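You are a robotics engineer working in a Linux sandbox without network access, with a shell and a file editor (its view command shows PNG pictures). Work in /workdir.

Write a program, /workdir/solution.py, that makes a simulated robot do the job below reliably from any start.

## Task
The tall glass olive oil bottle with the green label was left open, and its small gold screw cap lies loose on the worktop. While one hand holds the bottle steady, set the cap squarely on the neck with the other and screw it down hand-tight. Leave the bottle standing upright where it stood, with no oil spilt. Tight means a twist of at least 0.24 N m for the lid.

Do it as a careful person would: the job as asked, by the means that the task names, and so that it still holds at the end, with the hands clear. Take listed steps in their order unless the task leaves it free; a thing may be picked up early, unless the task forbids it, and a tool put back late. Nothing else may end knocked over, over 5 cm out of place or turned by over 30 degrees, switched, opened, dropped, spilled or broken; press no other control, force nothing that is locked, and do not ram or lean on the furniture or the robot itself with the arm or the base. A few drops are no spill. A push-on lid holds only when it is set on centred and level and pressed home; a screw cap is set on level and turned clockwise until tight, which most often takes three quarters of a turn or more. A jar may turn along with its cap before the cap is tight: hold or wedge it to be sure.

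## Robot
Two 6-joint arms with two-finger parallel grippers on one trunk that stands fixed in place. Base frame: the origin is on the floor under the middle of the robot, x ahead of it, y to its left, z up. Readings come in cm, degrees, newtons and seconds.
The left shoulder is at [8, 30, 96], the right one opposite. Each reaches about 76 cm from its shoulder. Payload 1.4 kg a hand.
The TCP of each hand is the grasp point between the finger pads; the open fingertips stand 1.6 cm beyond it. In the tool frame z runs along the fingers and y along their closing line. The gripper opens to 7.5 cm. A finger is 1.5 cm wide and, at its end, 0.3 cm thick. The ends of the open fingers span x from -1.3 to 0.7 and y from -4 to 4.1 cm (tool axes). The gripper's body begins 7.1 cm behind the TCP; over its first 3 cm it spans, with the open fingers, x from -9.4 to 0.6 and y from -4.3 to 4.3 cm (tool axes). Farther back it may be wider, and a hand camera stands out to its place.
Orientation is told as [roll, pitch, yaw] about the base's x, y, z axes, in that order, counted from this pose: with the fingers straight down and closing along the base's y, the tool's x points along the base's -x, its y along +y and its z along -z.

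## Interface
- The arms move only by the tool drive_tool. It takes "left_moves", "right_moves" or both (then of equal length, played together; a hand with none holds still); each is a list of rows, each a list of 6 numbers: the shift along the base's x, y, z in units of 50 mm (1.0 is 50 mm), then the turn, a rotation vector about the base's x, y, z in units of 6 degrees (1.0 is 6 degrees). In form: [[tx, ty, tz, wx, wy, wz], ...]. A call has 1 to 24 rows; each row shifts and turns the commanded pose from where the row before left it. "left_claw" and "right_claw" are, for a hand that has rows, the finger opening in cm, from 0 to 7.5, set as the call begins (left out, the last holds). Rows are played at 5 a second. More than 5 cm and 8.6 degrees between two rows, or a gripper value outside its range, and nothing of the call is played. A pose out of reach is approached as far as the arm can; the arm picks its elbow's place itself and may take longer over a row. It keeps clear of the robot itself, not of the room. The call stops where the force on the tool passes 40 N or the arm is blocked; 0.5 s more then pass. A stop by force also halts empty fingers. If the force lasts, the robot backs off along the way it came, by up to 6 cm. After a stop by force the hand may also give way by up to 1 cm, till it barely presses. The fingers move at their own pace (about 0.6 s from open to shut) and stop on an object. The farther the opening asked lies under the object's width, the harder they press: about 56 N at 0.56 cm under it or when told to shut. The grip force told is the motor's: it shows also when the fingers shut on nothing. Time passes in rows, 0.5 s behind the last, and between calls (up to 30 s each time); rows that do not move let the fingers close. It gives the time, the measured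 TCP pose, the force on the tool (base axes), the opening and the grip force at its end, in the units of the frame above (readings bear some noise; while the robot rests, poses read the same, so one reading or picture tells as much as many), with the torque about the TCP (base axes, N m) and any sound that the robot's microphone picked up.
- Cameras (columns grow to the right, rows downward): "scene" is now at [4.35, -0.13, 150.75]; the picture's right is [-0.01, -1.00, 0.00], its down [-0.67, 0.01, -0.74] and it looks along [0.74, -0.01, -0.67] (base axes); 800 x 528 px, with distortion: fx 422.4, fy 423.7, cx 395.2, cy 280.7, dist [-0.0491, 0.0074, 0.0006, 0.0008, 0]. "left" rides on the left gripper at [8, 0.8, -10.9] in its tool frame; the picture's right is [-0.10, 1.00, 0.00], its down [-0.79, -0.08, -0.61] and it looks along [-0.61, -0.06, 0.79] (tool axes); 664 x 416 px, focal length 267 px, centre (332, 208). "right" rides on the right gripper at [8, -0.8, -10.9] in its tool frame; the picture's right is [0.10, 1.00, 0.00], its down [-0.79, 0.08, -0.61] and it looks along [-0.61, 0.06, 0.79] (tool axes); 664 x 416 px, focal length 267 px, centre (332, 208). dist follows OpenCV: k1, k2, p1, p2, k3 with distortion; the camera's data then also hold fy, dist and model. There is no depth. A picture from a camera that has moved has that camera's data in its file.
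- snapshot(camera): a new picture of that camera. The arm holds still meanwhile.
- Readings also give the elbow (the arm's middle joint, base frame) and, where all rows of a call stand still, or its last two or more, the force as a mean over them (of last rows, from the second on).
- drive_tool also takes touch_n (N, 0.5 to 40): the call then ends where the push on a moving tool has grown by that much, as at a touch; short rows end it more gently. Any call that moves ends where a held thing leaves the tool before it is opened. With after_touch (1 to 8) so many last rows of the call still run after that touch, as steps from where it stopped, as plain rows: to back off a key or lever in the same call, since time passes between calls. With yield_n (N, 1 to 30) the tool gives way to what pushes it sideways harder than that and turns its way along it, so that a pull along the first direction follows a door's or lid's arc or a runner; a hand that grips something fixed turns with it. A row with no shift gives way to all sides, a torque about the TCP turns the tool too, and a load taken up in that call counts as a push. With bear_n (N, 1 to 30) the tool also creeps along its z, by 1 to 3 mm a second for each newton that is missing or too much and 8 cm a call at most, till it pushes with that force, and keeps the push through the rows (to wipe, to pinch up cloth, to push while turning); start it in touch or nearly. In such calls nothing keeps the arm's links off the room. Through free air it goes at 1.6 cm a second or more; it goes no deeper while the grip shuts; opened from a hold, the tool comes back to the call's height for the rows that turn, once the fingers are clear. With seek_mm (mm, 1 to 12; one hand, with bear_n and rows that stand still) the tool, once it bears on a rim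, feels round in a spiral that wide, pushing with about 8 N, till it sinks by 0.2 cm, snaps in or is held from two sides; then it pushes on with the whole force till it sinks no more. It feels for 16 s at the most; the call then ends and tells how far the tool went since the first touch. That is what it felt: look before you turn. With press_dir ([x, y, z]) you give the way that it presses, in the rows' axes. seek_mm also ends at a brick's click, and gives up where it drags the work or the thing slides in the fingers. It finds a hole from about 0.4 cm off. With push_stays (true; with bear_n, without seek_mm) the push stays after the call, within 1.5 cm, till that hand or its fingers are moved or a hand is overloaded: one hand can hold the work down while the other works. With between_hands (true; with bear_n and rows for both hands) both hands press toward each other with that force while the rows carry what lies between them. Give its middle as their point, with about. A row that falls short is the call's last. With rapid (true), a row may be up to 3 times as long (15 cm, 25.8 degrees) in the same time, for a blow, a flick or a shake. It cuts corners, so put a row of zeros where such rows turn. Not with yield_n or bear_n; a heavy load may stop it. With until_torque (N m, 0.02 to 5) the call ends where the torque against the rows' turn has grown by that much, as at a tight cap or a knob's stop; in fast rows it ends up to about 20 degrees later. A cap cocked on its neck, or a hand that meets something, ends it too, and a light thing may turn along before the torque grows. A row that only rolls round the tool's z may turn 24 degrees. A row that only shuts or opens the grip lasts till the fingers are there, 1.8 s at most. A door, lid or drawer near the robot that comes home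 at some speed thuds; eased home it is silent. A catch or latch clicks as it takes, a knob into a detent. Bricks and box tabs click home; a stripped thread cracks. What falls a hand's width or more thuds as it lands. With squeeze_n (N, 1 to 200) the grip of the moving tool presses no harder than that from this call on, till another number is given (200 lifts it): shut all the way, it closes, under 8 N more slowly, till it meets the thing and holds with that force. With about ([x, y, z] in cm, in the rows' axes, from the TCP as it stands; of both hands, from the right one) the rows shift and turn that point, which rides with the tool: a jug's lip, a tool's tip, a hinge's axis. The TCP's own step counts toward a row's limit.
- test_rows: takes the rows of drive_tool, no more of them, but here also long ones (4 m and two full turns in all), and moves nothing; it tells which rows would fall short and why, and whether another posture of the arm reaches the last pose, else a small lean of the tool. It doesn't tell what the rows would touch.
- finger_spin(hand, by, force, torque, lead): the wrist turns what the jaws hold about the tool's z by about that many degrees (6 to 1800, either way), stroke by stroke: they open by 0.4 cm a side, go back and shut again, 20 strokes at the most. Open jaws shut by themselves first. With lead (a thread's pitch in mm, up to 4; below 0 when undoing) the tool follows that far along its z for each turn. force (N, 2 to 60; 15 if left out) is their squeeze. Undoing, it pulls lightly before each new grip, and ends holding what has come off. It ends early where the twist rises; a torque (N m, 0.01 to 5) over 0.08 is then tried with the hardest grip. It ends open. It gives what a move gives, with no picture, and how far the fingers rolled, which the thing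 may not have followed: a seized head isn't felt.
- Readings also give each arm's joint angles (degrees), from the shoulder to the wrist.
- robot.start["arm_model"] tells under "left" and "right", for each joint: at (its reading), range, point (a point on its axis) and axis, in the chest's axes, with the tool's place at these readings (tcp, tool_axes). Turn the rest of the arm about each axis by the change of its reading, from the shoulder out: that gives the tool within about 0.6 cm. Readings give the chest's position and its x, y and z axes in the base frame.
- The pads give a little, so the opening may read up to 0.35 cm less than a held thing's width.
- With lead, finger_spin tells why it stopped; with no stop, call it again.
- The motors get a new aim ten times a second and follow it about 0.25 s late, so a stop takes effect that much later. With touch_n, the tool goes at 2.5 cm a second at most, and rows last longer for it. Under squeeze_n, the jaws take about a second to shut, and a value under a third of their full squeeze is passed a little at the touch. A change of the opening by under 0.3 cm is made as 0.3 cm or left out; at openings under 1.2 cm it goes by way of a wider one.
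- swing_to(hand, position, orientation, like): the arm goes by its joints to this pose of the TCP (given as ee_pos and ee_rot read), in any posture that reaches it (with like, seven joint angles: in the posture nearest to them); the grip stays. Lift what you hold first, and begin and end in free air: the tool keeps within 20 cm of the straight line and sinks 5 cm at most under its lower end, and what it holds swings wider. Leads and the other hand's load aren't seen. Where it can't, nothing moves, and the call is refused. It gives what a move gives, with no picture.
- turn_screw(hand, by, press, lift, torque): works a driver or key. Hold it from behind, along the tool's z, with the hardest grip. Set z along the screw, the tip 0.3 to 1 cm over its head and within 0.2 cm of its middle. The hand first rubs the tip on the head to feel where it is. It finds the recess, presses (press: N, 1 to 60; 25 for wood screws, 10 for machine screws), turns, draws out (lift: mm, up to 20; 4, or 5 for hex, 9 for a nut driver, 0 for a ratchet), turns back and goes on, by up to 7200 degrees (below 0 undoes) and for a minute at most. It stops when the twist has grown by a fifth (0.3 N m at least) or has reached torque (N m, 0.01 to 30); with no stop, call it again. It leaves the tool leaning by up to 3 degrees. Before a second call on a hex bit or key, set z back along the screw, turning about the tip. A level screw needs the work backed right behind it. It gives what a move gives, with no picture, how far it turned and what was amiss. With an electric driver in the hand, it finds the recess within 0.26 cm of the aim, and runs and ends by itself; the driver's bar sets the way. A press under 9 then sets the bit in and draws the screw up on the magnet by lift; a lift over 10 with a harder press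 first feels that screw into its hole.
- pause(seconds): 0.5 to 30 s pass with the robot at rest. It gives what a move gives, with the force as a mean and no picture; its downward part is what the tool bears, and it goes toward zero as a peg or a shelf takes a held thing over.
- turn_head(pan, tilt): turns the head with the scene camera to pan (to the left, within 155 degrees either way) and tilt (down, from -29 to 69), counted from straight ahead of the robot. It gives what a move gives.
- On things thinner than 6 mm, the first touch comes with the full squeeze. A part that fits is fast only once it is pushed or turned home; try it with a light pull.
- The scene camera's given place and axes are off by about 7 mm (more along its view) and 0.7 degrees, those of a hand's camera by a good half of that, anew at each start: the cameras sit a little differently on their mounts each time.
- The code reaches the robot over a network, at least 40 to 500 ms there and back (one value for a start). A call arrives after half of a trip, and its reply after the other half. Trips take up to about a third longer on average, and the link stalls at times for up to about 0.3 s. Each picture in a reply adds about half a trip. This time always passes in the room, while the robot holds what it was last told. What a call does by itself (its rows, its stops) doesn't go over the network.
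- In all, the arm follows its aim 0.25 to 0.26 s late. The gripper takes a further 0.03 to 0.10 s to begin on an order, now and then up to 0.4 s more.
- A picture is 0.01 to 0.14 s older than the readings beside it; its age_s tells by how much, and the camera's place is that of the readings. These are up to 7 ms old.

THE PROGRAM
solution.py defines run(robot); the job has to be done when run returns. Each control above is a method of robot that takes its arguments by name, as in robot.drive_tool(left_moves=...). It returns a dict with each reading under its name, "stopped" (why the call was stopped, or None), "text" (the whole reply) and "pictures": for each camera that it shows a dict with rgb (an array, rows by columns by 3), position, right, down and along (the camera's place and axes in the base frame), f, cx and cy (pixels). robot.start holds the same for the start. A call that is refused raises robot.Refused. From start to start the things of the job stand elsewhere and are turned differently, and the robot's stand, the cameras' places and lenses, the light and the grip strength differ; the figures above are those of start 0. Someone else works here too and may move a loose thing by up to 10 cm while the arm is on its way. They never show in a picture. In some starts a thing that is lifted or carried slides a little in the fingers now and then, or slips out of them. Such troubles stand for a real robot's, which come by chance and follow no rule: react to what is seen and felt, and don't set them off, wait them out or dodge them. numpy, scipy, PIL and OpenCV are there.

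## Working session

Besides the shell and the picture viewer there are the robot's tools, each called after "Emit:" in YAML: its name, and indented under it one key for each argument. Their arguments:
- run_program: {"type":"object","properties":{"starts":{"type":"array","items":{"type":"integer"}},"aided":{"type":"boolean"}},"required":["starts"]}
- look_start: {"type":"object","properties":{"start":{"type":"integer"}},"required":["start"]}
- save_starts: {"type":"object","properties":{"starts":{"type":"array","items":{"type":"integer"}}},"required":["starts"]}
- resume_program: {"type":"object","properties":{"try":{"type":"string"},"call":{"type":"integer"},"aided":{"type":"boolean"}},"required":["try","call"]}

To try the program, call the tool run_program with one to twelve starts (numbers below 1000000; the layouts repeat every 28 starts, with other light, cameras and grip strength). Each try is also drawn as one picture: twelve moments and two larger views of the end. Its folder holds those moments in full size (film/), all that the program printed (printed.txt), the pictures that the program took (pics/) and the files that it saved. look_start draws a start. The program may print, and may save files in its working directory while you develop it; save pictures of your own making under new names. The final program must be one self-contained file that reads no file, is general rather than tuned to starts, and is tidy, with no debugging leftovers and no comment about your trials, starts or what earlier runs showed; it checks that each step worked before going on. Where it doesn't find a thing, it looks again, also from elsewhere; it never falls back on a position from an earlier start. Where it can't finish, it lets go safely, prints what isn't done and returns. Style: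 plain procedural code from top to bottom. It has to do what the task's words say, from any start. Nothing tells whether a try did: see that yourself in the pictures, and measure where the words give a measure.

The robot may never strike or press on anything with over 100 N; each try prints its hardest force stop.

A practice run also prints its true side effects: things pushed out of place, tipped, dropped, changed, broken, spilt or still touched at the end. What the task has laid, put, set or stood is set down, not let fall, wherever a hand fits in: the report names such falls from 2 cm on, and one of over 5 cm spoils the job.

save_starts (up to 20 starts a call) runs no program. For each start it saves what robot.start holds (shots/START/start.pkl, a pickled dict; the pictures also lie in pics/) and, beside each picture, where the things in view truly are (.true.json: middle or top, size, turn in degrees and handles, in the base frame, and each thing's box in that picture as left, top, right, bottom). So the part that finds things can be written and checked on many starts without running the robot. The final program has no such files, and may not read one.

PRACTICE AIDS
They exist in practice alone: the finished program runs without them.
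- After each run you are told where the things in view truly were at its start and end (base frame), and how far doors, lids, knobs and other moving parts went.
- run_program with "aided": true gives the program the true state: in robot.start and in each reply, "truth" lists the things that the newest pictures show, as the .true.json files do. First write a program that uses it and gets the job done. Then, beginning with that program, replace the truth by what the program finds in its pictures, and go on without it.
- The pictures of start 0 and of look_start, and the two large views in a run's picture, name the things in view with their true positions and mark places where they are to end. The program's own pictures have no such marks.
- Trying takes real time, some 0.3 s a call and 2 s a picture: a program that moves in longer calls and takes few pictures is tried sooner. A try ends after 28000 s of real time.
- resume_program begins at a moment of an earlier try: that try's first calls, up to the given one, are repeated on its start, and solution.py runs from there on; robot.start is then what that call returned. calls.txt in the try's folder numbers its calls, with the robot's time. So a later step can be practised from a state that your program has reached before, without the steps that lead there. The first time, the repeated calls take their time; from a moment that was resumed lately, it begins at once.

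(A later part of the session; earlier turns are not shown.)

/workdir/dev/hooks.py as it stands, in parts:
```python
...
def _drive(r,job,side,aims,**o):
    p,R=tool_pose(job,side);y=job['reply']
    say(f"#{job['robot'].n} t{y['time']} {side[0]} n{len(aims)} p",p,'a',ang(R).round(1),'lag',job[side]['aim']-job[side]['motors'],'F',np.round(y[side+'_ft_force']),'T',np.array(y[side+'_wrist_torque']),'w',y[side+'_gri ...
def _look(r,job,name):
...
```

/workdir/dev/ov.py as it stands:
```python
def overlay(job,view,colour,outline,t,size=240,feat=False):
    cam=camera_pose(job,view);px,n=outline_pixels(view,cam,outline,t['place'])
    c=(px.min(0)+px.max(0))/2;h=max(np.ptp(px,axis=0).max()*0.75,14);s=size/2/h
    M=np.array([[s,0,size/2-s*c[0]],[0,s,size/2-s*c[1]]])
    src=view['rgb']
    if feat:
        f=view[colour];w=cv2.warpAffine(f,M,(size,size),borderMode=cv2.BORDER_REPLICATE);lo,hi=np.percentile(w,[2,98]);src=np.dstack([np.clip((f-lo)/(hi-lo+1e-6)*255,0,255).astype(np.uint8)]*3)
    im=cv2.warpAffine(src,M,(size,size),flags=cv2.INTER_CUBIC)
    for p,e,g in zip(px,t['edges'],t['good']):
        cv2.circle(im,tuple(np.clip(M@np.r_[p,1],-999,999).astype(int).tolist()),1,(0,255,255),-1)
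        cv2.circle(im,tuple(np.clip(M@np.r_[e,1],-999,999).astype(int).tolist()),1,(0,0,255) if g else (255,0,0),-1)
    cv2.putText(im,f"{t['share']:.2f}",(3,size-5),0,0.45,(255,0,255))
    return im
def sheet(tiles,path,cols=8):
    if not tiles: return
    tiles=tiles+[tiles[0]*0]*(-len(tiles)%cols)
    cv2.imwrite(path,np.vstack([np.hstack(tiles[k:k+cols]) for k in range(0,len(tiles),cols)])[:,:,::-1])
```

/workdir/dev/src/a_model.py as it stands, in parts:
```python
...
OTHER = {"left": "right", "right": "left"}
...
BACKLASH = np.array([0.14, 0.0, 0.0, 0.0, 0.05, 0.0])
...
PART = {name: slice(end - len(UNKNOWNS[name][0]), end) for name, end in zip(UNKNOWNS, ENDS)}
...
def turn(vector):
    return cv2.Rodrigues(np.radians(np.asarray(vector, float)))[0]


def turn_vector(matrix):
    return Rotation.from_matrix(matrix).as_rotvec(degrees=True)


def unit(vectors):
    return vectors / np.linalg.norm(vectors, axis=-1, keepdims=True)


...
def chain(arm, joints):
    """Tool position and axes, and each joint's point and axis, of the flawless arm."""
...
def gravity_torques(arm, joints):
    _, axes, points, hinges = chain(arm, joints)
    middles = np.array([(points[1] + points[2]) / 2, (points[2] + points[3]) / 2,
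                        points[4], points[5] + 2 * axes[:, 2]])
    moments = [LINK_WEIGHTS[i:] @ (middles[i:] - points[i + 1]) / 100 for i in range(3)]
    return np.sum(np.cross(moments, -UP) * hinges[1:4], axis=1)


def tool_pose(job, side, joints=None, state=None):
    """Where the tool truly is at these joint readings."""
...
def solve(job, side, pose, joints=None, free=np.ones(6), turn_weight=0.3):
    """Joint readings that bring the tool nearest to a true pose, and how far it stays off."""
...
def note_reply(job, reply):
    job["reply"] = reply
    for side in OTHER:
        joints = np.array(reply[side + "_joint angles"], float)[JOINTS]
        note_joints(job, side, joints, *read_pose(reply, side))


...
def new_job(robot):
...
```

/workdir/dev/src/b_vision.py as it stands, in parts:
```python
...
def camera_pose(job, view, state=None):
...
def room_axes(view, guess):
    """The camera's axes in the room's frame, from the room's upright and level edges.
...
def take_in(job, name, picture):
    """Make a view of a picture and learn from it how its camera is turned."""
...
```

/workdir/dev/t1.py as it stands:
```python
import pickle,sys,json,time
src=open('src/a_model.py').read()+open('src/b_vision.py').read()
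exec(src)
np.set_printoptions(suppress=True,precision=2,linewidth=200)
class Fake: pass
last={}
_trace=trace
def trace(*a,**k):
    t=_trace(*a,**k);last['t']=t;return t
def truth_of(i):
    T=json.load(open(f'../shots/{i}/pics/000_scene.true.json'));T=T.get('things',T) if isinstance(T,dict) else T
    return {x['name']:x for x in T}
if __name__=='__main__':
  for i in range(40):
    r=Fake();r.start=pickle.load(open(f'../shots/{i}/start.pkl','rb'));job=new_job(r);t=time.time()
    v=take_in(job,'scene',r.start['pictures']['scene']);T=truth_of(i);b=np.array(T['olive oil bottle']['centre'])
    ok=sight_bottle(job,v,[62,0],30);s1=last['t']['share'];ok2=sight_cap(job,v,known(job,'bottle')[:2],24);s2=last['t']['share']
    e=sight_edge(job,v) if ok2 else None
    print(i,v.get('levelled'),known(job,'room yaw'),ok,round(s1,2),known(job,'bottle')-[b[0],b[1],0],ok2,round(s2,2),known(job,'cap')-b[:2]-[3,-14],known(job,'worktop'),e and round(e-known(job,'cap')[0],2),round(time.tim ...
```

```bash
cd /workdir/runs; head -52 007_start2/log.txt | cut -c1-200; for s in 2 1 17; do echo == $s; grep -n "left the\|sound\|thud\|force\|stop" 007_start$s/log.txt | cut -c1-330; grep -o " w [0-9.]*" 007_start$s/log.txt | uniq -c | tr '\n' ' '; done
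```

```text
   trace green 0.85 [ 55.42  10.83 102.96   7.28]
   learn True -> [ 55.42  10.83 101.     7.28]
   trace gold 0.94 [59.36 -3.57 93.08]
   learn True -> [59.36 -3.57 92.  ]
   edge 49.84292309955046
#1 t3.2 l n8 p [ 35.89  28.01 105.19] a [-9.9 59.9 -0.1] lag [ 0.22 -0.43 -0.42  0.19 -0.34 -0.46] F [-1.  1. -3.] T [ 0.01 -0.03 -0.01] w 7.49   left joints allow a turn about the tool's z of: [120.0
#2 look left True ('oli', [57.0, 10.0, 105.4], -90.0, 0) ('lid', [60.0, -4.0, 92.0], -90.0, 0)
#3 t5.7 r n8 p [ 35.88 -28.   105.2 ] a [ 9.6 59.7 -0.4] lag [ 0.07 -0.2  -0.63  0.44 -0.51 -0.33] F [-0. -0. -3.] T [-0.02 -0.07 -0.04] w 7.49   right joints allow a turn about the tool's z of: [130.
#4 look right True ('oli', [57.0, 10.0, 105.4], -90.0, 0) ('lid', [60.0, -4.0, 92.0], -90.0, 0)
#5 t8.4 r n10 p [ 46.75  -9.68 105.87] a [26.4 40.4 -0.3] lag [-0.01  0.44 -0.33 -0.87  0.2  -0.07] F [-4. -3. -2.] T [0.   0.07 0.03] w 7.49   right joints allow a turn about the tool's z of: [120.0,
#6 look right True ('oli', [57.0, 10.0, 105.4], -90.0, 0) ('lid', [60.0, -4.0, 92.0], -90.0, 0)
   tips True [ 0.12 -0.18  0.59]
   trace green 0.79 [62.65 15.6  99.04  8.48]
   learn True -> [ 60.8   14.57 100.82   8.36]
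   trace gold 0.92 [60.6  -4.37 93.89]
   learn True -> [63.29 -2.93 91.97]
   edge 51.476588404474164
tilt 45
#7 t11.6 r n9 p [59.82 -4.72 98.38] a [26.2 44.8  0. ] lag [-0.17  0.43  0.74 -0.4  -0.32 -0.27] F [2. 2. 2.] T [-0.01  0.05 -0.05] w 7.49   right joints allow a turn about the tool's z of: [120.0, -1
#8 look right True ('oli', [57.0, 10.0, 105.4], -90.0, 0) ('lid', [60.0, -4.0, 92.0], -90.0, 0)
   trace gold 0.47 [64.91 -0.75 93.28]
#9 t13.9 r n7 p [63.2  -2.92 94.15] a [26.3 45.8  0.1] lag [ 0.07 -0.47  1.37 -1.14 -0.49  0.13] F [8. 3. 3.] T [-0.1   0.08  0.04] w 7.49   right joints allow a turn about the tool's z of: [120.0, -1
#10 t15.1 r n3 p [64.25 -2.46 96.72] a [26.4 40.4 -0.3] lag [-0.22  1.36  0.19  2.77 -0.41  0.06] F [-5. -2.  2.] T [-0.03 -0.1  -0.02] w 7.49   right joints allow a turn about the tool's z of: [120.0
#11 t16.3 r n3 p [64.29 -2.46 96.74] a [26.3 40.9 -0.3] lag [-0.29  1.34  2.46  2.42  0.23  0.35] F [6. 3. 7.] T [-0.14 -0.1  -0.01] w 7.49   right joints allow a turn about the tool's z of: [120.0, -
#12 t17.7 r n3 p [64.07 -2.59 96.37] a [26.3 41.3 -0.3] lag [-0.39  2.9   0.81  4.15  0.16  0.48] F [-12.  -6.   3.] T [-0.11 -0.22  0.03] w 7.49   right joints allow a turn about the tool's z of: [12
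#13 t18.9 r n3 p [64.33 -2.43 96.73] a [26.5 40.8 -0.1] lag [-0.4   1.93  1.95  2.91 -0.1   0.6 ] F [-2.  0.  5.] T [-0.17 -0.21 -0.06] w 7.49   right joints allow a turn about the tool's z of: [120.0
#14 t20.1 r n3 p [64.23 -2.51 96.65] a [26.5 40.8 -0.1] lag [-0.42  2.93  1.83  3.97  0.44  0.74] F [-6. -2.  6.] T [-0.16 -0.3  -0.07] w 7.49   right joints allow a turn about the tool's z of: [120.0
   settled 2.41 [0.89 0.47 2.18] [ 1.77 -3.81  0.2 ]
#15 look right True ('oli', [57.0, 10.0, 105.4], -90.0, 0) ('lid', [60.0, -4.0, 92.0], -90.0, 0)
   trace gold 0.25 [74.01  7.93 92.1 ]
#16 t23.5 r n11 p [64.21 -2.63 96.91] a [26.  39.1 -0.3] lag [-0.34  3.45  0.78  2.02  0.15  0.28] F [-4. -2.  6.] T [-0.21 -0.11 -0.02] w 7.49   right joints allow a turn about the tool's z of: [120.
#17 t24.6 r n3 p [64.16 -2.65 96.84] a [26.1 39.5 -0.3] lag [-0.33  4.79  1.34  3.24 -0.37  0.36] F [-7. -3.  9.] T [-0.19 -0.18 -0.12] w 7.49   right joints allow a turn about the tool's z of: [120.0
#18 t25.9 r n3 p [64.19 -2.7  96.82] a [25.8 39.5 -0.5] lag [-0.43  4.74  1.96  3.22 -0.77  0.42] F [-8. -2.  9.] T [-0.24 -0.28 -0.17] w 7.49   right joints allow a turn about the tool's z of: [120.0
#19 t27.0 r n3 p [64.16 -2.71 96.79] a [25.8 39.5 -0.5] lag [-0.42  4.97  1.62  3.5  -1.07  0.49] F [-5. -1. 10.] T [-0.23 -0.25 -0.16] w 7.49   right joints allow a turn about the tool's z of: [120.0
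#20 t28.2 r n3 p [64.14 -2.72 96.79] a [25.8 39.4 -0.5] lag [-0.43  5.06  1.43  3.61 -1.16  0.54] F [-4. -0. 11.] T [-0.26 -0.31 -0.24] w 7.49   right joints allow a turn about the tool's z of: [120.0
#21 t29.4 r n3 p [64.23 -2.67 96.88] a [25.8 39.5 -0.5] lag [-0.4   4.38  0.96  2.74 -1.15  0.6 ] F [-8. -2.  9.] T [-0.24 -0.29 -0.2 ] w 7.49   right joints allow a turn about the tool's z of: [120.0
   settled 4.31 [0.89 0.32 4.21] [ 2.12 -5.1  -0.19]
#22 look right True ('oli', [57.0, 10.0, 105.4], -90.0, 0) ('lid', [60.0, -4.0, 92.0], -90.0, 0)
#23 t33.4 r n6 p [64.57 -3.18 96.55] a [25.2 39.5 -1.3] lag [ 0.13  4.36  0.53  3.8  -1.22  0.46] F [-5. -2.  9.] T [-0.05 -0.12 -0.05] w 0.0 {'right_claw': 0, 'squeeze_n': 40}  right joints allow a t
#24 look right False ('oli', [57.0, 10.0, 105.4], -90.0, 0) ('lid', [60.0, -4.0, 92.0], -90.0, 0)
#25 t35.4 r n5 p [61.59 -3.87 98.07] a [26.4 44.7  0. ] lag [ 0.21 -0.31 -1.29  1.13 -0.25  0.37] F [12.  5.  1.] T [-0.06  0.02  0.05] w 0.0   right joints allow a turn about the tool's z of: [120.0,
#26 look right False ('oli', [57.0, 10.0, 105.4], -90.0, 0) ('lid', [58.9, -4.1, 92.0], -90.0, 0)
#27 t38.2 r n10 p [ 51.51 -10.59  96.84] a [50.1 10.6 -1.2] lag [ 0.01 -0.6  -0.77  0.06 -0.25  0.2 ] F [-2.  0. -3.] T [-0.01 -0.02  0.  ] w 0.0   right joints allow a turn about the tool's z of: [13
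#28 t39.4 r n3 p [ 52.12 -10.52  97.63] a [49.8 10.1 -2.3] lag [ 0.38  0.63 -0.42  0.03  0.19 -0.22] F [-3. -2. -0.] T [ 0.07 -0.01  0.02] w 0.0   right joints allow a turn about the tool's z of: [130
#29 t40.6 r n3 p [ 51.93 -10.31  97.27] a [50.1 10.2 -2.2] lag [ 0.37  0.32  0.29  0.1   0.29 -0.33] F [-1. -1.  2.] T [0.01 0.06 0.  ] w 0.0   right joints allow a turn about the tool's z of: [130.0,
#30 t41.8 r n3 p [ 51.96 -10.32  97.42] a [50.   9.8 -2.1] lag [-0.24  0.37  0.21 -0.31 -0.62  0.07] F [0. 0. 2.] T [-0.05  0.07 -0.06] w 0.0   right joints allow a turn about the tool's z of: [130.0,
   settled 0.05 [ 0.01  0.01 -0.05] [ 0.34 -0.05 -0.08]
#31 look right True ('oli', [57.0, 10.0, 105.4], -90.0, 0)
#32 t46.1 r n17 p [ 59.45 -25.07 110.38] a [-22.8  35.2   1.5] lag [-0.1   0.68 -0.22  0.56  0.45  0.34] F [-6. -2. -1.] T [-0.02 -0.06  0.  ] w 0.0   right joints allow a turn about the tool's z of: 
#33 look right True ('oli', [57.0, 10.0, 105.4], -90.0, 0)
#34 t49.4 r n12 p [ 47.65 -14.8  101.85] a [17.2  0.6 -3.2] lag [ 0.21  0.39  0.41 -0.52 -0.31 -0.21] F [-1. -0.  2.] T [ 0.02  0.   -0.06] w 0.0   right joints allow a turn about the tool's z of: [12
#35 t50.6 r n3 p [ 47.67 -14.61 102.53] a [17.7 -0.5 -2.7] lag [ 0.33 -0.49 -0.51 -0.26  0.06  0.05] F [-1. -0. -2.] T [ 0.    0.01 -0.06] w 0.0   right joints allow a turn about the tool's z of: [120
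== 2
44:#28 t39.4 r n3 p [ 52.12 -10.52  97.63] a [49.8 10.1 -2.3] lag [ 0.38  0.63 -0.42  0.03  0.19 -0.22] F [-3. -2. -0.] T [ 0.07 -0.01  0.02] w 0.0   right joints allow a turn about the tool's z of: [130.0, -100.0] heard: thud
207:#169 t230.4 r n3 p [59.61 -4.4  96.33] a [27.  41.9  0.6] lag [0. 0. 0. 0. 0. 0.] F [-2. -1.  1.] T [0.03 0.13 0.03] w 4.02 {'right_claw': 7.5} stopped in row 1 (right hand): the force on the tool passed its limit at 40 N (the readings are from after the stop); the commanded pose is now the measured one right joints allow a 
208:#170 t231.4 r n2 p [60.18 -5.24 97.07] a [25.4 44.6 -0.8] lag [ 0.25  0.51 -0.23  0.67 -0.04  0.21] F [6. 3. 1.] T [-0.03  0.08 -0.05] w 0.59   right joints allow a turn about the tool's z of: [120.0, -110.0] stops so far: 1, the hardest at 40 N
     16  w 7.49     100  w 0.0       1  w 4.02       1  w 0.59 == 1
136:#104 t139.6 r n3 p [ 41.52 -25.47 109.48] a [24.  23.3  4. ] lag [0. 0. 0. 0. 0. 0.] F [ 0. -0. -0.] T [0.02 0.02 0.01] w 0.1  stopped in row 3 (right hand): the held thing left the tool; the commanded pose is now the measured one right joints allow a turn about the tool's z of: [120.0, -110.0] heard: thud, thud
      7  w 7.49       4  w 3.12      45  w 3.1       2  w 2.98       8  w 2.88       1  w 2.76      35  w 0.1       2  w 7.46 == 17
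      6  w 7.5     100  w 3.12       1  w 7.47       1  w 7.5 
```

```bash
cd /workdir/dev; sed -i "s/'pictures','truth'))\])/'pictures','truth','left j','right j','stops so'))])/" hooks.py
cat > ld.py <<'E'
exec(open('t1.py').read().split("if __name__")[0]);exec(open('src/c_motion.py').read());exec(open('ov.py').read())
def tr(r):
    t=r.get('truth');t=t.get('things',t) if isinstance(t,dict) else t
    return {x['name']:x for x in t or []}
def load(run):
    L=pickle.load(open(f'../runs/{run}/log.pkl','rb'));r=Fake();r.start=L[0][2];return new_job(r),[e for e in L[1:] if e[0]!='state']
E
cat > t10.py <<'E'
exec(open('ld.py').read())
D=[]
for run in sys.argv[1:]:
    job,L=load(run);job['covariance'][PART['room yaw'],PART['room yaw']]=1e-6;obs=[]
    for n,(k,kw,r) in enumerate(L,1):
        if k=='drive_tool': note_reply(job,r);continue
        s=kw['camera'];v=take_in(job,s,r['pictures'][s]);seen=room_axes(v,camera_pose(job,v)[1]);T=tr(r);w=job['reply'][s+'_grip_width']
        o=dict(s=s,q=v['joints'],seen=seen,n=n,t=job['reply']['time'])
        if 'lid' in T and 2<w<4 and T['lid']['centre'][2]>92.5:
            o['lid']=np.array(T['lid']['centre']);p,R=tool_pose(job,s);o['tilt']=T['lid']['tilt'];o['p']=r['pictures'][s]
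            if run.endswith('t1'): print(n,o['t'],w,R.T@(o['lid']-p),T['lid']['tilt'])
        obs.append(o)
    D.append(({k:job[k] for k in OTHER},obs))
pickle.dump(D,open('/tmp/D2.pkl','wb'))
E
python3 t10.py 007_start1 007_start17; cd ..; python3 - <<'E'
import cv2,numpy as np
a=cv2.imread('/workdir/runs/007_start2/traces0.png');b=cv2.imread('/workdir/runs/007_start1/traces0.png');c=cv2.imread('/workdir/runs/007_start17/traces0.png');cv2.imwrite('/tmp/a.png',np.vstack([a,b,c]))
E
sed -n 6,36p runs/007_start17/log.txt | cut -c1-150
```

```text
17 22.0 3.12 [ 1.63  0.21 -0.02] 2
20 26.6 3.12 [ 0.86  0.65 -0.53] 39
22 30.6 3.1 [ 1.67 -0.88 -0.09] 21
25 34.9 3.1 [ 1.02  0.04 -0.96] 60
27 37.4 3.1 [ 1.08 -0.27 -0.59] 41
31 42.6 3.1 [ 0.87 -0.08 -0.86] 60
33 45.1 3.1 [ 1.27  0.1  -0.48] 34
40 54.0 3.1 [ 1.17 -0.27 -0.56] 31
42 56.4 3.1 [ 1.25 -0.02 -0.59] 39
48 63.8 3.1 [ 0.92  0.39 -0.64] 57
50 66.6 3.1 [ 1.25  0.16 -0.27] 17
52 69.8 3.1 [ 0.99  0.65 -0.59] 50
54 72.7 3.1 [ 0.82  0.5  -0.55] 60
57 78.3 3.1 [ 1.31 -0.29 -0.53] 38
59 81.0 3.1 [ 1.36  0.13 -0.43] 33
61 83.4 3.1 [ 1.01 -0.1  -0.72] 55
63 85.7 3.1 [ 1.08 -0.34 -0.86] 62
66 90.2 3.1 [ 1.21  0.35 -0.55] 43
68 93.2 3.1 [ 1.33  0.32 -0.6 ] 50
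72 97.9 3.1 [ 1.54  0.06 -0.66] 46
74 100.2 3.1 [ 1.25  0.15 -0.77] 59
78 105.3 3.1 [ 1.31 -0.19 -0.97] 71
80 108.6 3.1 [ 1.19  0.72 -0.74] 71
86 115.7 3.1 [ 1.41  0.59 -0.69] 59
88 118.0 3.1 [ 1.45  0.36 -0.87] 67
91 121.6 2.98 [ 1.54 -0.07 -0.82] 68
93 123.9 2.88 [ 1.69  0.32 -0.71] 52
100 132.1 2.88 [ 1.88 -0.06 -0.65] 43
102 134.6 2.88 [ 1.91  0.14 -0.49] 43
#1 t3.5 l n9 p [ 36.    28.   105.22] a [-9.6 59.8  0.4] lag [ 0.07 -0.63 -0.22  0.25 -0.57 -0.35] F [-0.  0. -0.] T [0.03 0.   0.01] w 7.5   left joi
#2 look left True ('oli', [62.0, 0.0, 105.4], -90.0, 0) ('lid', [65.0, -14.0, 92.0], -90.0, 0)
#3 t6.5 r n9 p [ 35.76 -28.03 105.11] a [ 9.3 60.2 -0.5] lag [ 0.02 -0.41 -0.52 -0.06 -0.76 -0.57] F [ 0.  0. -1.] T [-0.02  0.04 -0.04] w 7.5   right
#4 look right True ('oli', [62.0, 0.0, 105.4], -90.0, 0) ('lid', [65.0, -14.0, 92.0], -90.0, 0)
#5 t9.5 r n9 p [ 52.09 -17.76 105.99] a [14.6 39.9 -0.1] lag [-0.02  0.76 -0.8  -0.25 -0.06  0.01] F [-4. -1. -3.] T [-0.03  0.05  0.07] w 7.5   right
#6 look right True ('oli', [62.0, 0.0, 105.4], -90.0, 0) ('lid', [65.0, -14.0, 92.0], -90.0, 0)
   tips True [ 0.63  0.2  -0.13]
   trace green 0.96 [61.04  0.02 99.65 -0.53]
   learn True -> [ 60.59  -0.14 100.75  -0.51]
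   trace gold 1.0 [ 63.61 -13.86  91.82]
   learn True -> [ 63.93 -13.81  91.71]
   edge None
tilt 50
#7 t12.6 r n7 p [ 60.04 -14.89  97.94] a [14.7 49.7 -0.1] lag [ 0.27  1.08 -0.83  0.65  0.27  0.28] F [-7. -2. -2.] T [ 0.02 -0.09  0.02] w 7.5   righ
#8 look right True ('oli', [62.0, 0.0, 105.4], -90.0, 0) ('lid', [65.0, -14.0, 92.0], -90.0, 0)
   trace gold 1.0 [ 63.72 -13.96  91.54]
   learn True -> [ 63.59 -13.97  91.76]
#9 t15.2 r n7 p [ 63.6  -13.89  94.3 ] a [14.8 49.8  0. ] lag [-0.08  0.8  -0.76  0.72 -0.34  0.21] F [-10.  -3.  -3.] T [-0.01 -0.08  0.02] w 7.5   r
   settled 0.09 [0.01 0.08 0.04] [ 0.05 -0.15  0.03]
#10 look right True ('oli', [62.0, 0.0, 105.4], -90.0, 0) ('lid', [65.0, -14.0, 92.0], -90.0, 0)
   trace gold 0.97 [ 63.84 -13.68  92.13]
   learn True -> [ 64.06 -13.7   91.71]
#11 t17.7 r n5 p [ 64.09 -13.75  92.38] a [14.7 50.1  0.1] lag [ 0.11  0.52  0.92 -0.71  0.31  0.1 ] F [6. 1. 5.] T [0.07 0.11 0.11] w 7.5   right joi
   settled 0.07 [ 0.03 -0.05 -0.03] [ 0.07  0.11 -0.17]
#12 look right True ('oli', [62.0, 0.0, 105.4], -90.0, 0) ('lid', [65.0, -14.0, 92.0], -90.0, 0)
#13 t21.5 r n6 p [ 64.27 -13.7   92.36] a [14.7 49.6  0.3] lag [ 0.08  0.64  0.43  0.02  0.46 -0.03] F [-4. -2.  0.] T [0.04 0.   0.04] w 3.12 {'right
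#14 look right True ('oli', [62.0, 0.0, 105.4], -90.0, 0) ('lid', [65.1, -13.9, 92.0], -90.0, 0)
#15 t24.1 r n7 p [ 62.18 -14.16  97.48] a [14.6 50.2 -0.2] lag [ 0.12 -1.07 -0.35  0.49  0.14 -0.32] F [ 3.  0. -2.] T [ 0.05 -0.04  0.01] w 3.12   ri
#16 look right True ('oli', [62.0, 0.0, 105.4], -90.0, 0) ('lid', [62.9, -14.4, 96.9], -89.0, 1)
#17 t27.5 r n11 p [ 52.21 -20.45  97.28] a [38.3 10.6 -2. ] lag [-0.42 -0.53  0.54 -1.   -0.73  0.19] F [ 4.  0. -1.] T [ 0.    0.03 -0.01] w 3.12   r
#18 t28.9 r n3 p [ 52.32 -20.5   97.63] a [38.6  9.8 -2.4] lag [-0.4   0.67 -0.46 -0.82 -0.6   0.1 ] F [-2. -0.  1.] T [ 0.01  0.06 -0.04] w 3.12   ri
```

View /tmp/a.png

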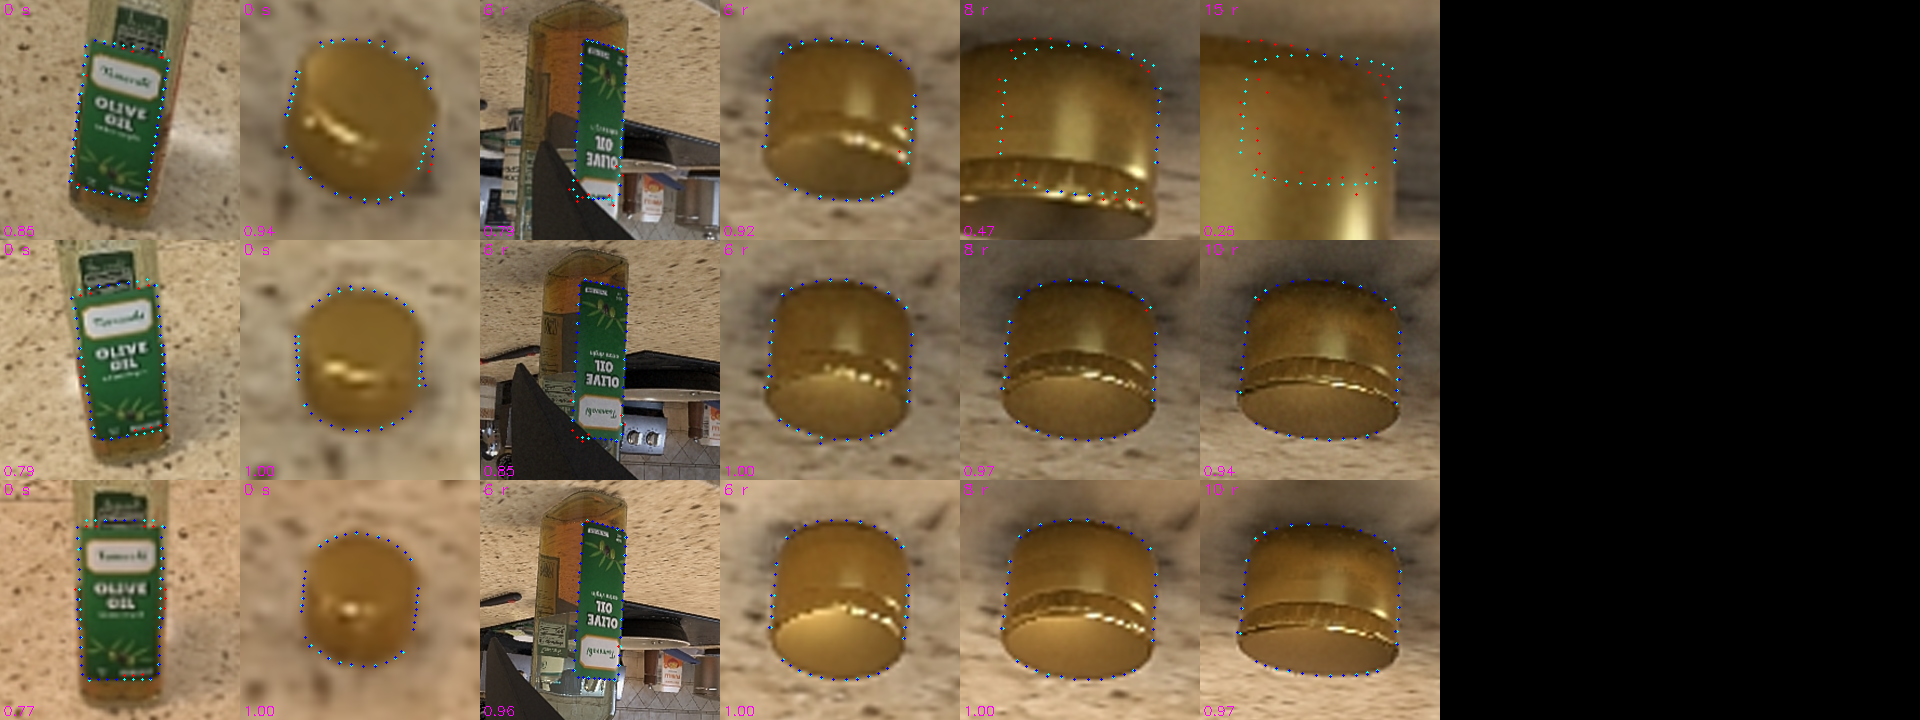

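```bash
cd /workdir/dev; cat > t11.py <<'E'
exec(open('ld.py').read())
from scipy.optimize import least_squares
D=pickle.load(open('/tmp/D2.pkl','rb'))
for job,obs in D:
    arm=job['right'];O=[o for o in obs if o['s']=='right' and (o['n']<11 or 'lid' in o) and o['t']<(115 if job is D[0][0] else 999)]
    names=dict(off=6,sag=3,cam=3,cap=3,creep=3,base=3,brot=2,link=2,sin=12,bl=3);E_=np.cumsum(list(names.values()));P={k:slice(e-names[k],e) for k,e in zip(names,E_)}
    sd=dict(off=4,sag=.4,cam=.4,cap=2,creep=.5,base=2,brot=2,link=1,sin=1,bl=.2)
    for extra in ([],['creep'],['creep','base'],['creep','brot'],['creep','link'],['creep','sin']):
        use=['off','sag','cam','cap']+extra;mask=np.zeros(E_[-1]);S=np.ones(E_[-1])
        for k in use: mask[P[k]]=1;S[P[k]]=sd[k]
        def f(x,show=0):
            out=[x/S];x=x*mask;E=[];Q=[]
            for o in O:
                q=o['q']+x[P['off']]+x[P['sin']][:6]*np.sin(np.radians(o['q']))+x[P['sin']][6:]*np.cos(np.radians(o['q']));q[1:4]+=x[P['sag']]*gravity_torques(arm,o['q']);p,R,pts,_=chain(arm,q)
                p=p+x[P['base']]+x[P['link']][0]*unit(pts[2]-pts[1])+x[P['link']][1]*unit(pts[3]-pts[2]);B=turn(np.r_[x[P['brot']],0]);p=pts[0]+B@(p-pts[0]);R=B@R
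                e=turn_vector(R@turn(x[P['cam']])@arm['camera axes']@o['seen'][0].T);E.append(e);out.append(np.linalg.solve(np.linalg.cholesky(o['seen'][1]+np.eye(3)*0.1**2),e))
                if 'lid' in o: e=p+R@(x[P['cap']]+x[P['creep']]*(o['t']-20)/100)-o['lid'];Q.append(e);out.append(e/0.06)
                if show==2 and o['n']%3==0: print(o['n'],o['q'].round(0),E[-1],Q[-1] if Q else '',p-chain(arm,o['q'])[0])
            return (np.median(np.abs(E),0)*1.48,np.std(Q,0)) if show else np.concatenate(out)
        r=least_squares(f,np.zeros(E_[-1]),loss='soft_l1');print(len(O),round(r.cost,1),*f(r.x,1),*[f'{k} {r.x[P[k]]}' for k in use])
        if extra==['creep']: f(r.x,2)
E
python3 t11.py
```

```text
27 88.6 [0.15 0.26 0.39] [0.08 0.1  0.11] off [ 0.58 -2.89  1.73 -1.79  0.79 -1.97] sag [ 0.15 -0.03  0.05] cam [-0.15 -0.14 -0.02] cap [ 0.79 -0.08 -0.19]
27 76.0 [0.15 0.3  0.39] [0.05 0.1  0.09] off [ 0.56 -2.89  2.23 -1.55  0.6  -1.98] sag [ 0.15 -0.11 -0.11] cam [ 0.03 -0.16 -0.02] cap [ 0.67 -0.12 -0.09] creep [ 0.27  0.01 -0.21]
6 [ 11.  -3. 103.  33.  90.   2.] [0.02 0.05 0.08]  [-0.22  0.03  0.72]
27 [  0. -18. 105.  27. 107.  23.] [ 0.22 -0.34 -0.39] [-0.05  0.   -0.04] [-0.61  0.06  0.86]
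33 [-14.   1.  92.  29.  68.   3.] [-0.03  0.14 -0.07] [0.04 0.15 0.01] [-0.27  0.2   0.75]
42 [-6.  1. 81. 31. 88.  9.] [ 0.    0.14 -0.27] [0.04 0.07 0.02] [-0.45  0.17  0.9 ]
48 [-10. -26. 130.  -7.  58.   9.] [ 0.1  -0.38 -0.22] [-0.01 -0.04 -0.16] [-0.62  0.19  0.82]
54 [-17. -21. 121.  -7.  44.   1.] [-0.13 -0.2   0.04] [-0.04  0.03 -0.24] [-0.64  0.32  0.8 ]
57 [  5.  23.  64.  41. 119.  35.] [-0.06  0.23  0.09] [0.07 0.04 0.02] [-0.26  0.21  0.72]
63 [  8.   7. 119. -25. 132.   6.] [-0.12 -0.02  0.62] [ 0.02  0.05 -0.05] [-0.65  0.13  0.89]
66 [ -5. -19. 124.  19.  73. -10.] [-0.02 -0.53  0.2 ] [-0.05 -0.02  0.01] [-0.23  0.06  0.73]
72 [ -4.   8. 100.  15.  95.   4.] [0.19 0.1  0.28] [0.07 0.09 0.13] [-0.25  0.17  0.84]
78 [  1. -24. 151. -23. 108.   7.] [ 0.21 -0.29 -0.04] [ 0.05 -0.01 -0.04] [-0.51  0.03  0.9 ]
27 40.4 [0.11 0.16 0.36] [0.04 0.04 0.05] off [ 0.3  -0.6   0.04 -2.07  0.59 -2.09] sag [0.04 0.   0.15] cam [-0.2  -0.11 -0.02] cap [ 0.58 -0.09  0.08] creep [ 0.26  0.03 -0.17] base [-0.92  0.21  0.01]
27 69.5 [0.27 0.24 0.27] [0.06 0.08 0.07] off [ 0.49 -1.64  2.42 -2.01  0.46 -1.89] sag [ 0.15 -0.13  0.03] cam [ 0.07  0.11 -0.02] cap [ 0.77 -0.17  0.02] creep [ 0.27  0.05 -0.22] brot [-0.14 -1.29]
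27 67.8 [0.14 0.22 0.39] [0.04 0.1  0.09] off [ 0.52 -2.43  1.97 -1.74  0.56 -2.01] sag [ 0.12 -0.13  0.05] cam [ 0.02 -0.15 -0.02] cap [ 0.58 -0.08 -0.15] creep [ 0.26 -0.01 -0.19] link [-0.13 -0.14]
27 65.9 [0.13 0.31 0.4 ] [0.05 0.05 0.09] off [ 0.58 -2.93  2.66 -1.75  0.88 -2.  ] sag [ 0.14 -0.12 -0.04] cam [ 0.04 -0.09 -0.02] cap [ 0.68 -0.1  -0.  ] creep [ 0.25  0.03 -0.22] sin [ 0.92 -0.05 -0.15 -0.19 -0.36 -0.01 -0.06 -0.09  0.27  0.13 -0.24  0.01]
49 369.4 [0.15 0.69 0.32] [0.15 0.2  0.14] off [-0.54  4.45 -4.17  4.07 -1.34 -1.23] sag [-0.2   0.23  0.59] cam [ 0.5   0.04 -0.01] cap [ 0.56 -0.11  0.83]
49 362.2 [0.17 0.66 0.32] [0.15 0.2  0.14] off [-0.51  4.38 -4.27  4.35 -1.31 -1.21] sag [-0.19  0.25  0.34] cam [ 0.49  0.06 -0.01] cap [ 0.46 -0.18  0.76] creep [0.09 0.06 0.05]
6 [15. 10. 84. 31. 91.  2.] [ 0.35 -0.03 -0.27]  [-0.21 -0.2  -1.86]
30 [ 10.  15. 103. -32. 108.  16.] [ 0.02 -0.56  0.18] [-0.14 -0.06  0.07] [ 0.96 -0.06 -2.52]
48 [-13.  11.  49.  72.  71. -20.] [-0.18 -0.42 -0.21] [ 0.01 -0.07 -0.13] [-0.19 -0.02 -1.5 ]
57 [  8.  29.  53.  39. 120.  33.] [-0.03 -0.23 -1.39] [-0.41 -0.3   0.02] [-0.27 -0.24 -1.97]
66 [  3.  15.  69.  16. 118.   3.] [-0.22 -0.61  0.48] [-0.22 -0.18  0.11] [ 0.51 -0.2  -2.26]
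72 [  1. -19. 123.  14.  74. -11.] [ 0.03  0.83 -0.14] [-0.01  0.16  0.11] [ 0.02 -0.05 -1.79]
78 [-2. 11. 95. 10. 96.  3.] [-0.52 -0.16 -0.35] [-0.11 -0.23 -0.05] [-0.05 -0.17 -2.12]
87 [  5. -25. 151. -31. 111.   6.] [-0.29  0.91  0.36] [-0.07 -0.1   0.33] [ 0.68 -0.   -2.14]
93 [-13. -15. 143. -26.  57.   5.] [-0.09  0.57  0.15] [-0.18 -0.3   0.16] [ 0.36 -0.19 -1.87]
96 [ 10.  -0. 109.  -8. 106.  18.] [ 0.17 -0.05 -0.42] [ 0.06  0.13 -0.03] [ 0.56 -0.06 -2.42]
102 [  4.   9. 111.  13.  92.  -5.] [ 0.06 -0.13 -0.46] [-0.17 -0.   -0.26] [-0.45 -0.14 -1.58]
150 [  5.  10. 131. -61.  69.  -7.] [-0.04 -0.13 -0.18] [0.04 0.27 0.07] [ 1.2  -0.08 -2.43]
156 [  0.  10. 131. -44.  53.  -9.] [-0.07 -0.1   0.08] [-0.03  0.13 -0.19] [ 0.58 -0.18 -2.08]
49 159.9 [0.23 0.26 0.34] [0.05 0.09 0.07] off [-0.02  0.12 -0.51  4.78 -0.98 -1.06] sag [0.   0.09 0.19] cam [ 0.58  0.11 -0.01] cap [ 0.55 -0.11  0.43] creep [0.05 0.03 0.01] base [ 1.73 -0.26 -0.31]
49 358.4 [0.22 0.66 0.27] [0.14 0.19 0.14] off [-0.43  4.01 -4.27  4.34 -1.09 -1.42] sag [-0.18  0.25  0.39] cam [ 0.43  0.05 -0.01] cap [ 0.45 -0.08  0.76] creep [0.09 0.04 0.05] brot [0.22 0.32]
49 325.6 [0.19 0.56 0.32] [0.11 0.2  0.14] off [-0.45  3.32 -3.28  3.98 -1.22 -1.19] sag [-0.14  0.24  0.46] cam [ 0.45  0.07 -0.01] cap [ 0.67 -0.22  0.9 ] creep [0.05 0.06 0.07] link [0.25 0.29]
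49 310.3 [0.2  0.71 0.39] [0.13 0.13 0.11] off [-0.33  5.14 -6.12  3.79 -1.32 -0.98] sag [-0.25  0.62  1.42] cam [ 0.2  -0.17 -0.01] cap [ 0.31 -0.15  0.74] creep [0.08 0.01 0.04] sin [-1.36  0.68 -0.24  0.2   0.28 -0.22  0.02 -0.41 -0.28 -1.34  1.09 -0.25]
```

```bash
cd /workdir/dev; cat > t12.py <<'E'
exec(open('ld.py').read())
from scipy.optimize import least_squares
D=pickle.load(open('/tmp/D2.pkl','rb'));D1=pickle.load(open('/tmp/D.pkl','rb'))[:2]
for k,(job,obs) in enumerate(D1):
    for o in obs: o['n']=0;o['t']=20;o['q']=o['q']-BACKLASH*o['slack']
for k,(job,obs) in enumerate(D+D1):
    arm=job['right'];O=[o for o in obs if o['s']=='right' and (o['n']<11 or 'lid' in o) and o['t']<(115 if k==0 else 999)]
    names=dict(off=6,sag=3,cam=3,cap=3,creep=3,base=3,bl=6);E_=np.cumsum(list(names.values()));P={k:slice(e-names[k],e) for k,e in zip(names,E_)}
    S=np.r_[.5,1,1,3,2,3,.1,.15,.3,[.4]*3,[2]*3,[.3]*3,[1]*3,[.2]*6];mean=np.zeros(len(S));mean[6:9]=.04,.1,.2
    for insag in (0,1):
        def f(x,show=0):
            out=[(x-mean)/S];E=[];Q=[]
            q=arm['at']+x[P['off']];q[1:4]+=insag*x[P['sag']]*gravity_torques(arm,arm['at']);ref=chain(arm,q)[0]-chain(arm,arm['at'])[0]
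            for o in O:
                q=o['q']+x[P['off']];q[1:4]+=x[P['sag']]*gravity_torques(arm,o['q']);p,R,pts,_=chain(arm,q)
                p=p+x[P['base']]-ref
                e=turn_vector(R@turn(x[P['cam']])@arm['camera axes']@o['seen'][0].T);E.append(e);out.append(np.linalg.solve(np.linalg.cholesky(o['seen'][1]+np.eye(3)*0.15**2),e))
                if 'lid' in o: e=p+R@(x[P['cap']]+x[P['creep']]*(o['t']-20)/100)-o['lid'];Q.append(e);out.append(e/0.06)
                if show==2 and o['n']%2==0: print(o['n'],o['q'].round(0),E[-1],np.sqrt(np.diag(o['seen'][1])),Q[-1] if Q else '')
            return (np.median(np.abs(E),0)*1.48,np.std(Q,0)) if show else np.concatenate(out)
        r=least_squares(f,mean,loss='soft_l1');print(insag,len(O),round(r.cost,1),*f(r.x,1),*[f'{k} {r.x[P[k]]}' for k in ('off','sag','cam','cap','creep','base')])
    if k==1: f(r.x,2)
E
python3 t12.py
```

```text
0 27 38.6 [0.11 0.16 0.36] [0.04 0.04 0.05] off [ 0.29 -0.52 -0.07 -2.18  0.59 -2.09] sag [0.04 0.01 0.22] cam [-0.21 -0.1  -0.03] cap [ 0.59 -0.09  0.09] creep [ 0.25  0.03 -0.16] base [0.07 0.05 0.18]
1 27 38.6 [0.11 0.16 0.36] [0.04 0.04 0.05] off [ 0.29 -0.52 -0.08 -2.18  0.59 -2.09] sag [0.04 0.01 0.22] cam [-0.21 -0.1  -0.03] cap [ 0.59 -0.09  0.09] creep [ 0.25  0.03 -0.16] base [-0.02  0.05 -0.02]
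0 49 144.9 [0.24 0.27 0.34] [0.05 0.09 0.07] off [-0.    0.11 -0.51  4.65 -0.94 -1.04] sag [0.   0.09 0.26] cam [ 0.55  0.12 -0.02] cap [ 0.55 -0.11  0.43] creep [0.05 0.03 0.01] base [ 0.05 -0.09  0.22]
1 49 144.9 [0.24 0.27 0.34] [0.05 0.09 0.07] off [-0.    0.1  -0.51  4.64 -0.94 -1.04] sag [0.   0.09 0.27] cam [ 0.55  0.12 -0.02] cap [ 0.55 -0.11  0.43] creep [0.05 0.03 0.01] base [-0.22 -0.09  0.08]
4 [  3. -11.  98.  59.  88.  -4.] [-0.23  0.04 -0.27] [0.14 0.12 0.15] 
6 [15. 10. 84. 31. 91.  2.] [ 0.17  0.08 -0.2 ] [0.2  0.17 0.28] 
8 [16. 39. 57. 38. 92.  2.] [ 0.25 -0.04 -0.32] [0.27 0.19 0.27] 
10 [16. 52. 44. 39. 91.  2.] [-1.48  1.02 -1.59] [0.29 0.19 0.39] 
16 [16. 47. 44. 45. 92.  2.] [-0.71  0.28 -1.11] [0.29 0.22 0.4 ] [ 0.09 -0.06  0.06]
20 [  0.  10. 131. -43.  53.  -9.] [ 0.02 -0.18  0.16] [0.09 0.1  0.3 ] [ 0.03 -0.01 -0.07]
22 [  8.  30.  50.  45. 118.  24.] [-0.22  0.05 -0.08] [0.18 0.46 0.41] [-0.03 -0.05 -0.02]
26 [ 12.  -8. 150. -57.  96.  -2.] [0.11 0.07 0.28] [0.14 0.14 0.31] [ 0.11 -0.07 -0.  ]
28 [  3. -18. 105.  20. 108.  22.] [-0.07 -0.19 -0.66] [0.14 0.36 0.4 ] [-0.02  0.06  0.08]
30 [ 10.  15. 103. -32. 108.  16.] [ 0.14 -0.29  0.27] [0.1  0.18 0.24] [ 0.01  0.01 -0.05]
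32 [-12.   3.  88.  24.  70.   2.] [-0.41  0.13  0.11] [0.14 0.15 0.27] [-0.04  0.05  0.02]
38 [ 16. -22. 119.  22. 123.  32.] [ 0.14 -0.72 -0.16] [0.15 0.32 0.43] [-0.06 -0.09 -0.05]
40 [-3.  4. 76. 26. 89.  8.] [ 0.01 -0.31  0.72] [0.11 0.17 0.38] [ 0.01  0.1  -0.07]
46 [ -2. -26. 128. -14.  59.   8.] [-0.02  0.45  0.08] [0.13 0.13 0.31] [ 0.05  0.12 -0.06]
48 [-13.  11.  49.  72.  71. -20.] [-0.36 -0.2  -0.12] [0.14 0.15 0.19] [0.04 0.21 0.04]
50 [  0.  10. 132. -44.  53.  -9.] [ 0.1  -0.2   0.23] [0.09 0.11 0.28] [-0.05 -0.03 -0.05]
52 [-10. -20. 119. -13.  45.  -0.] [-0.32  0.51  0.27] [0.09 0.14 0.3 ] [-0.02  0.23  0.01]
66 [  3.  15.  69.  16. 118.   3.] [-0.17 -0.41  0.52] [0.11 0.43 0.5 ] [-0.02  0.08  0.1 ]
68 [  9.   9. 114. -29. 132.   5.] [-0.21 -0.37  0.45] [0.12 0.43 0.44] [ 0.01 -0.1  -0.05]
72 [  1. -19. 123.  14.  74. -11.] [-0.08  0.24 -0.09] [0.14 0.15 0.26] [-0.01  0.03  0.03]
74 [  9.  23.  52.  34. 103.  -3.] [ 0.09 -0.2  -0.08] [0.12 0.26 0.6 ] [-0.03  0.07 -0.  ]
78 [-2. 11. 95. 10. 96.  3.] [-0.58 -0.   -0.3 ] [0.18 0.25 0.66] [0.02 0.01 0.05]
80 [ 13.   0.  91.  12. 103.   1.] [ 0.18 -0.26  0.37] [0.17 0.19 0.49] [-0.02  0.04  0.01]
96 [ 10.  -0. 109.  -8. 106.  18.] [ 0.25 -0.19 -0.36] [0.12 0.23 0.28] [0.03 0.06 0.  ]
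98 [ 19.  -9.  89.  34. 102.   4.] [ 0.17 -0.17  0.18] [0.11 0.2  0.28] [ 0.01 -0.   -0.09]
102 [  4.   9. 111.  13.  92.  -5.] [-0.16 -0.02 -0.37] [0.17 0.23 0.22] [-0.07 -0.07 -0.02]
104 [ -9.  24. 128. -76.  56.  -0.] [-0.22 -0.08  0.17] [0.12 0.12 0.26] [-0.01 -0.16 -0.03]
116 [ 10.  33.  40.  49. 104.   4.] [-0.03  0.01 -0.47] [0.15 0.33 0.47] [ 0.04 -0.06  0.07]
118 [  6. -22. 119.  13.  67.  -7.] [0.09 0.26 0.13] [0.1  0.17 0.21] [-0.04  0.06 -0.06]
122 [  0.  10. 131. -43.  53.  -9.] [0.04 0.07 0.22] [0.08 0.11 0.32] [-0.03 -0.07 -0.06]
124 [ -3. -14. 158. -50.  70. -13.] [-0.16  0.05 -0.01] [0.08 0.21 0.29] [-0.01 -0.17  0.11]
148 [ 18.  23. 132. -75. 131.  11.] [ 0.5  -0.64  0.12] [0.12 0.33 0.22] [ 0.04  0.02 -0.05]
150 [  5.  10. 131. -61.  69.  -7.] [ 0.12  0.05 -0.1 ] [0.11 0.11 0.28] [0.02 0.07 0.  ]
154 [  4. -19. 121.  -0.  91.   3.] [0.03 0.03 0.13] [0.15 0.17 0.44] [ 0.04  0.07 -0.04]
156 [  0.  10. 131. -44.  53.  -9.] [-0.06  0.11  0.13] [0.08 0.11 0.31] [ 0.   -0.05 -0.15]
0 15 34.1 [0.1  0.1  0.36] [0.08 0.08 0.07] off [-0.21 -0.71 -0.49  1.02  0.7   3.15] sag [ 0.05 -0.    0.45] cam [-0.1  -0.27  0.04] cap [ 1.08 -0.11 -1.07] creep [ 0. -0. -0.] base [-0.06  0.37  0.24]
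1 15 34.1 [0.1  0.1  0.36] [0.08 0.08 0.07] off [-0.21 -0.72 -0.5   1.02  0.7   3.15] sag [ 0.05 -0.    0.45] cam [-0.1  -0.27  0.04] cap [ 1.08 -0.11 -1.07] creep [ 0. -0. -0.] base [-0.15  0.37 -0.  ]
0 15 31.0 [0.1  0.12 0.29] [0.05 0.11 0.03] off [-0.31  0.33 -0.89 -5.03 -1.31  2.41] sag [0.   0.04 0.91] cam [-0.11  0.15  0.03] cap [ 0.87  0.08 -1.15] creep [-0.  0.  0.] base [ 0.17  0.06 -0.21]
1 15 31.0 [0.1  0.12 0.29] [0.05 0.11 0.03] off [-0.31  0.34 -0.9  -5.05 -1.32  2.41] sag [0.   0.04 0.93] cam [-0.11  0.15  0.03] cap [ 0.87  0.08 -1.15] creep [-0.  0. -0.] base [-0.01  0.06 -0.3 ]
```

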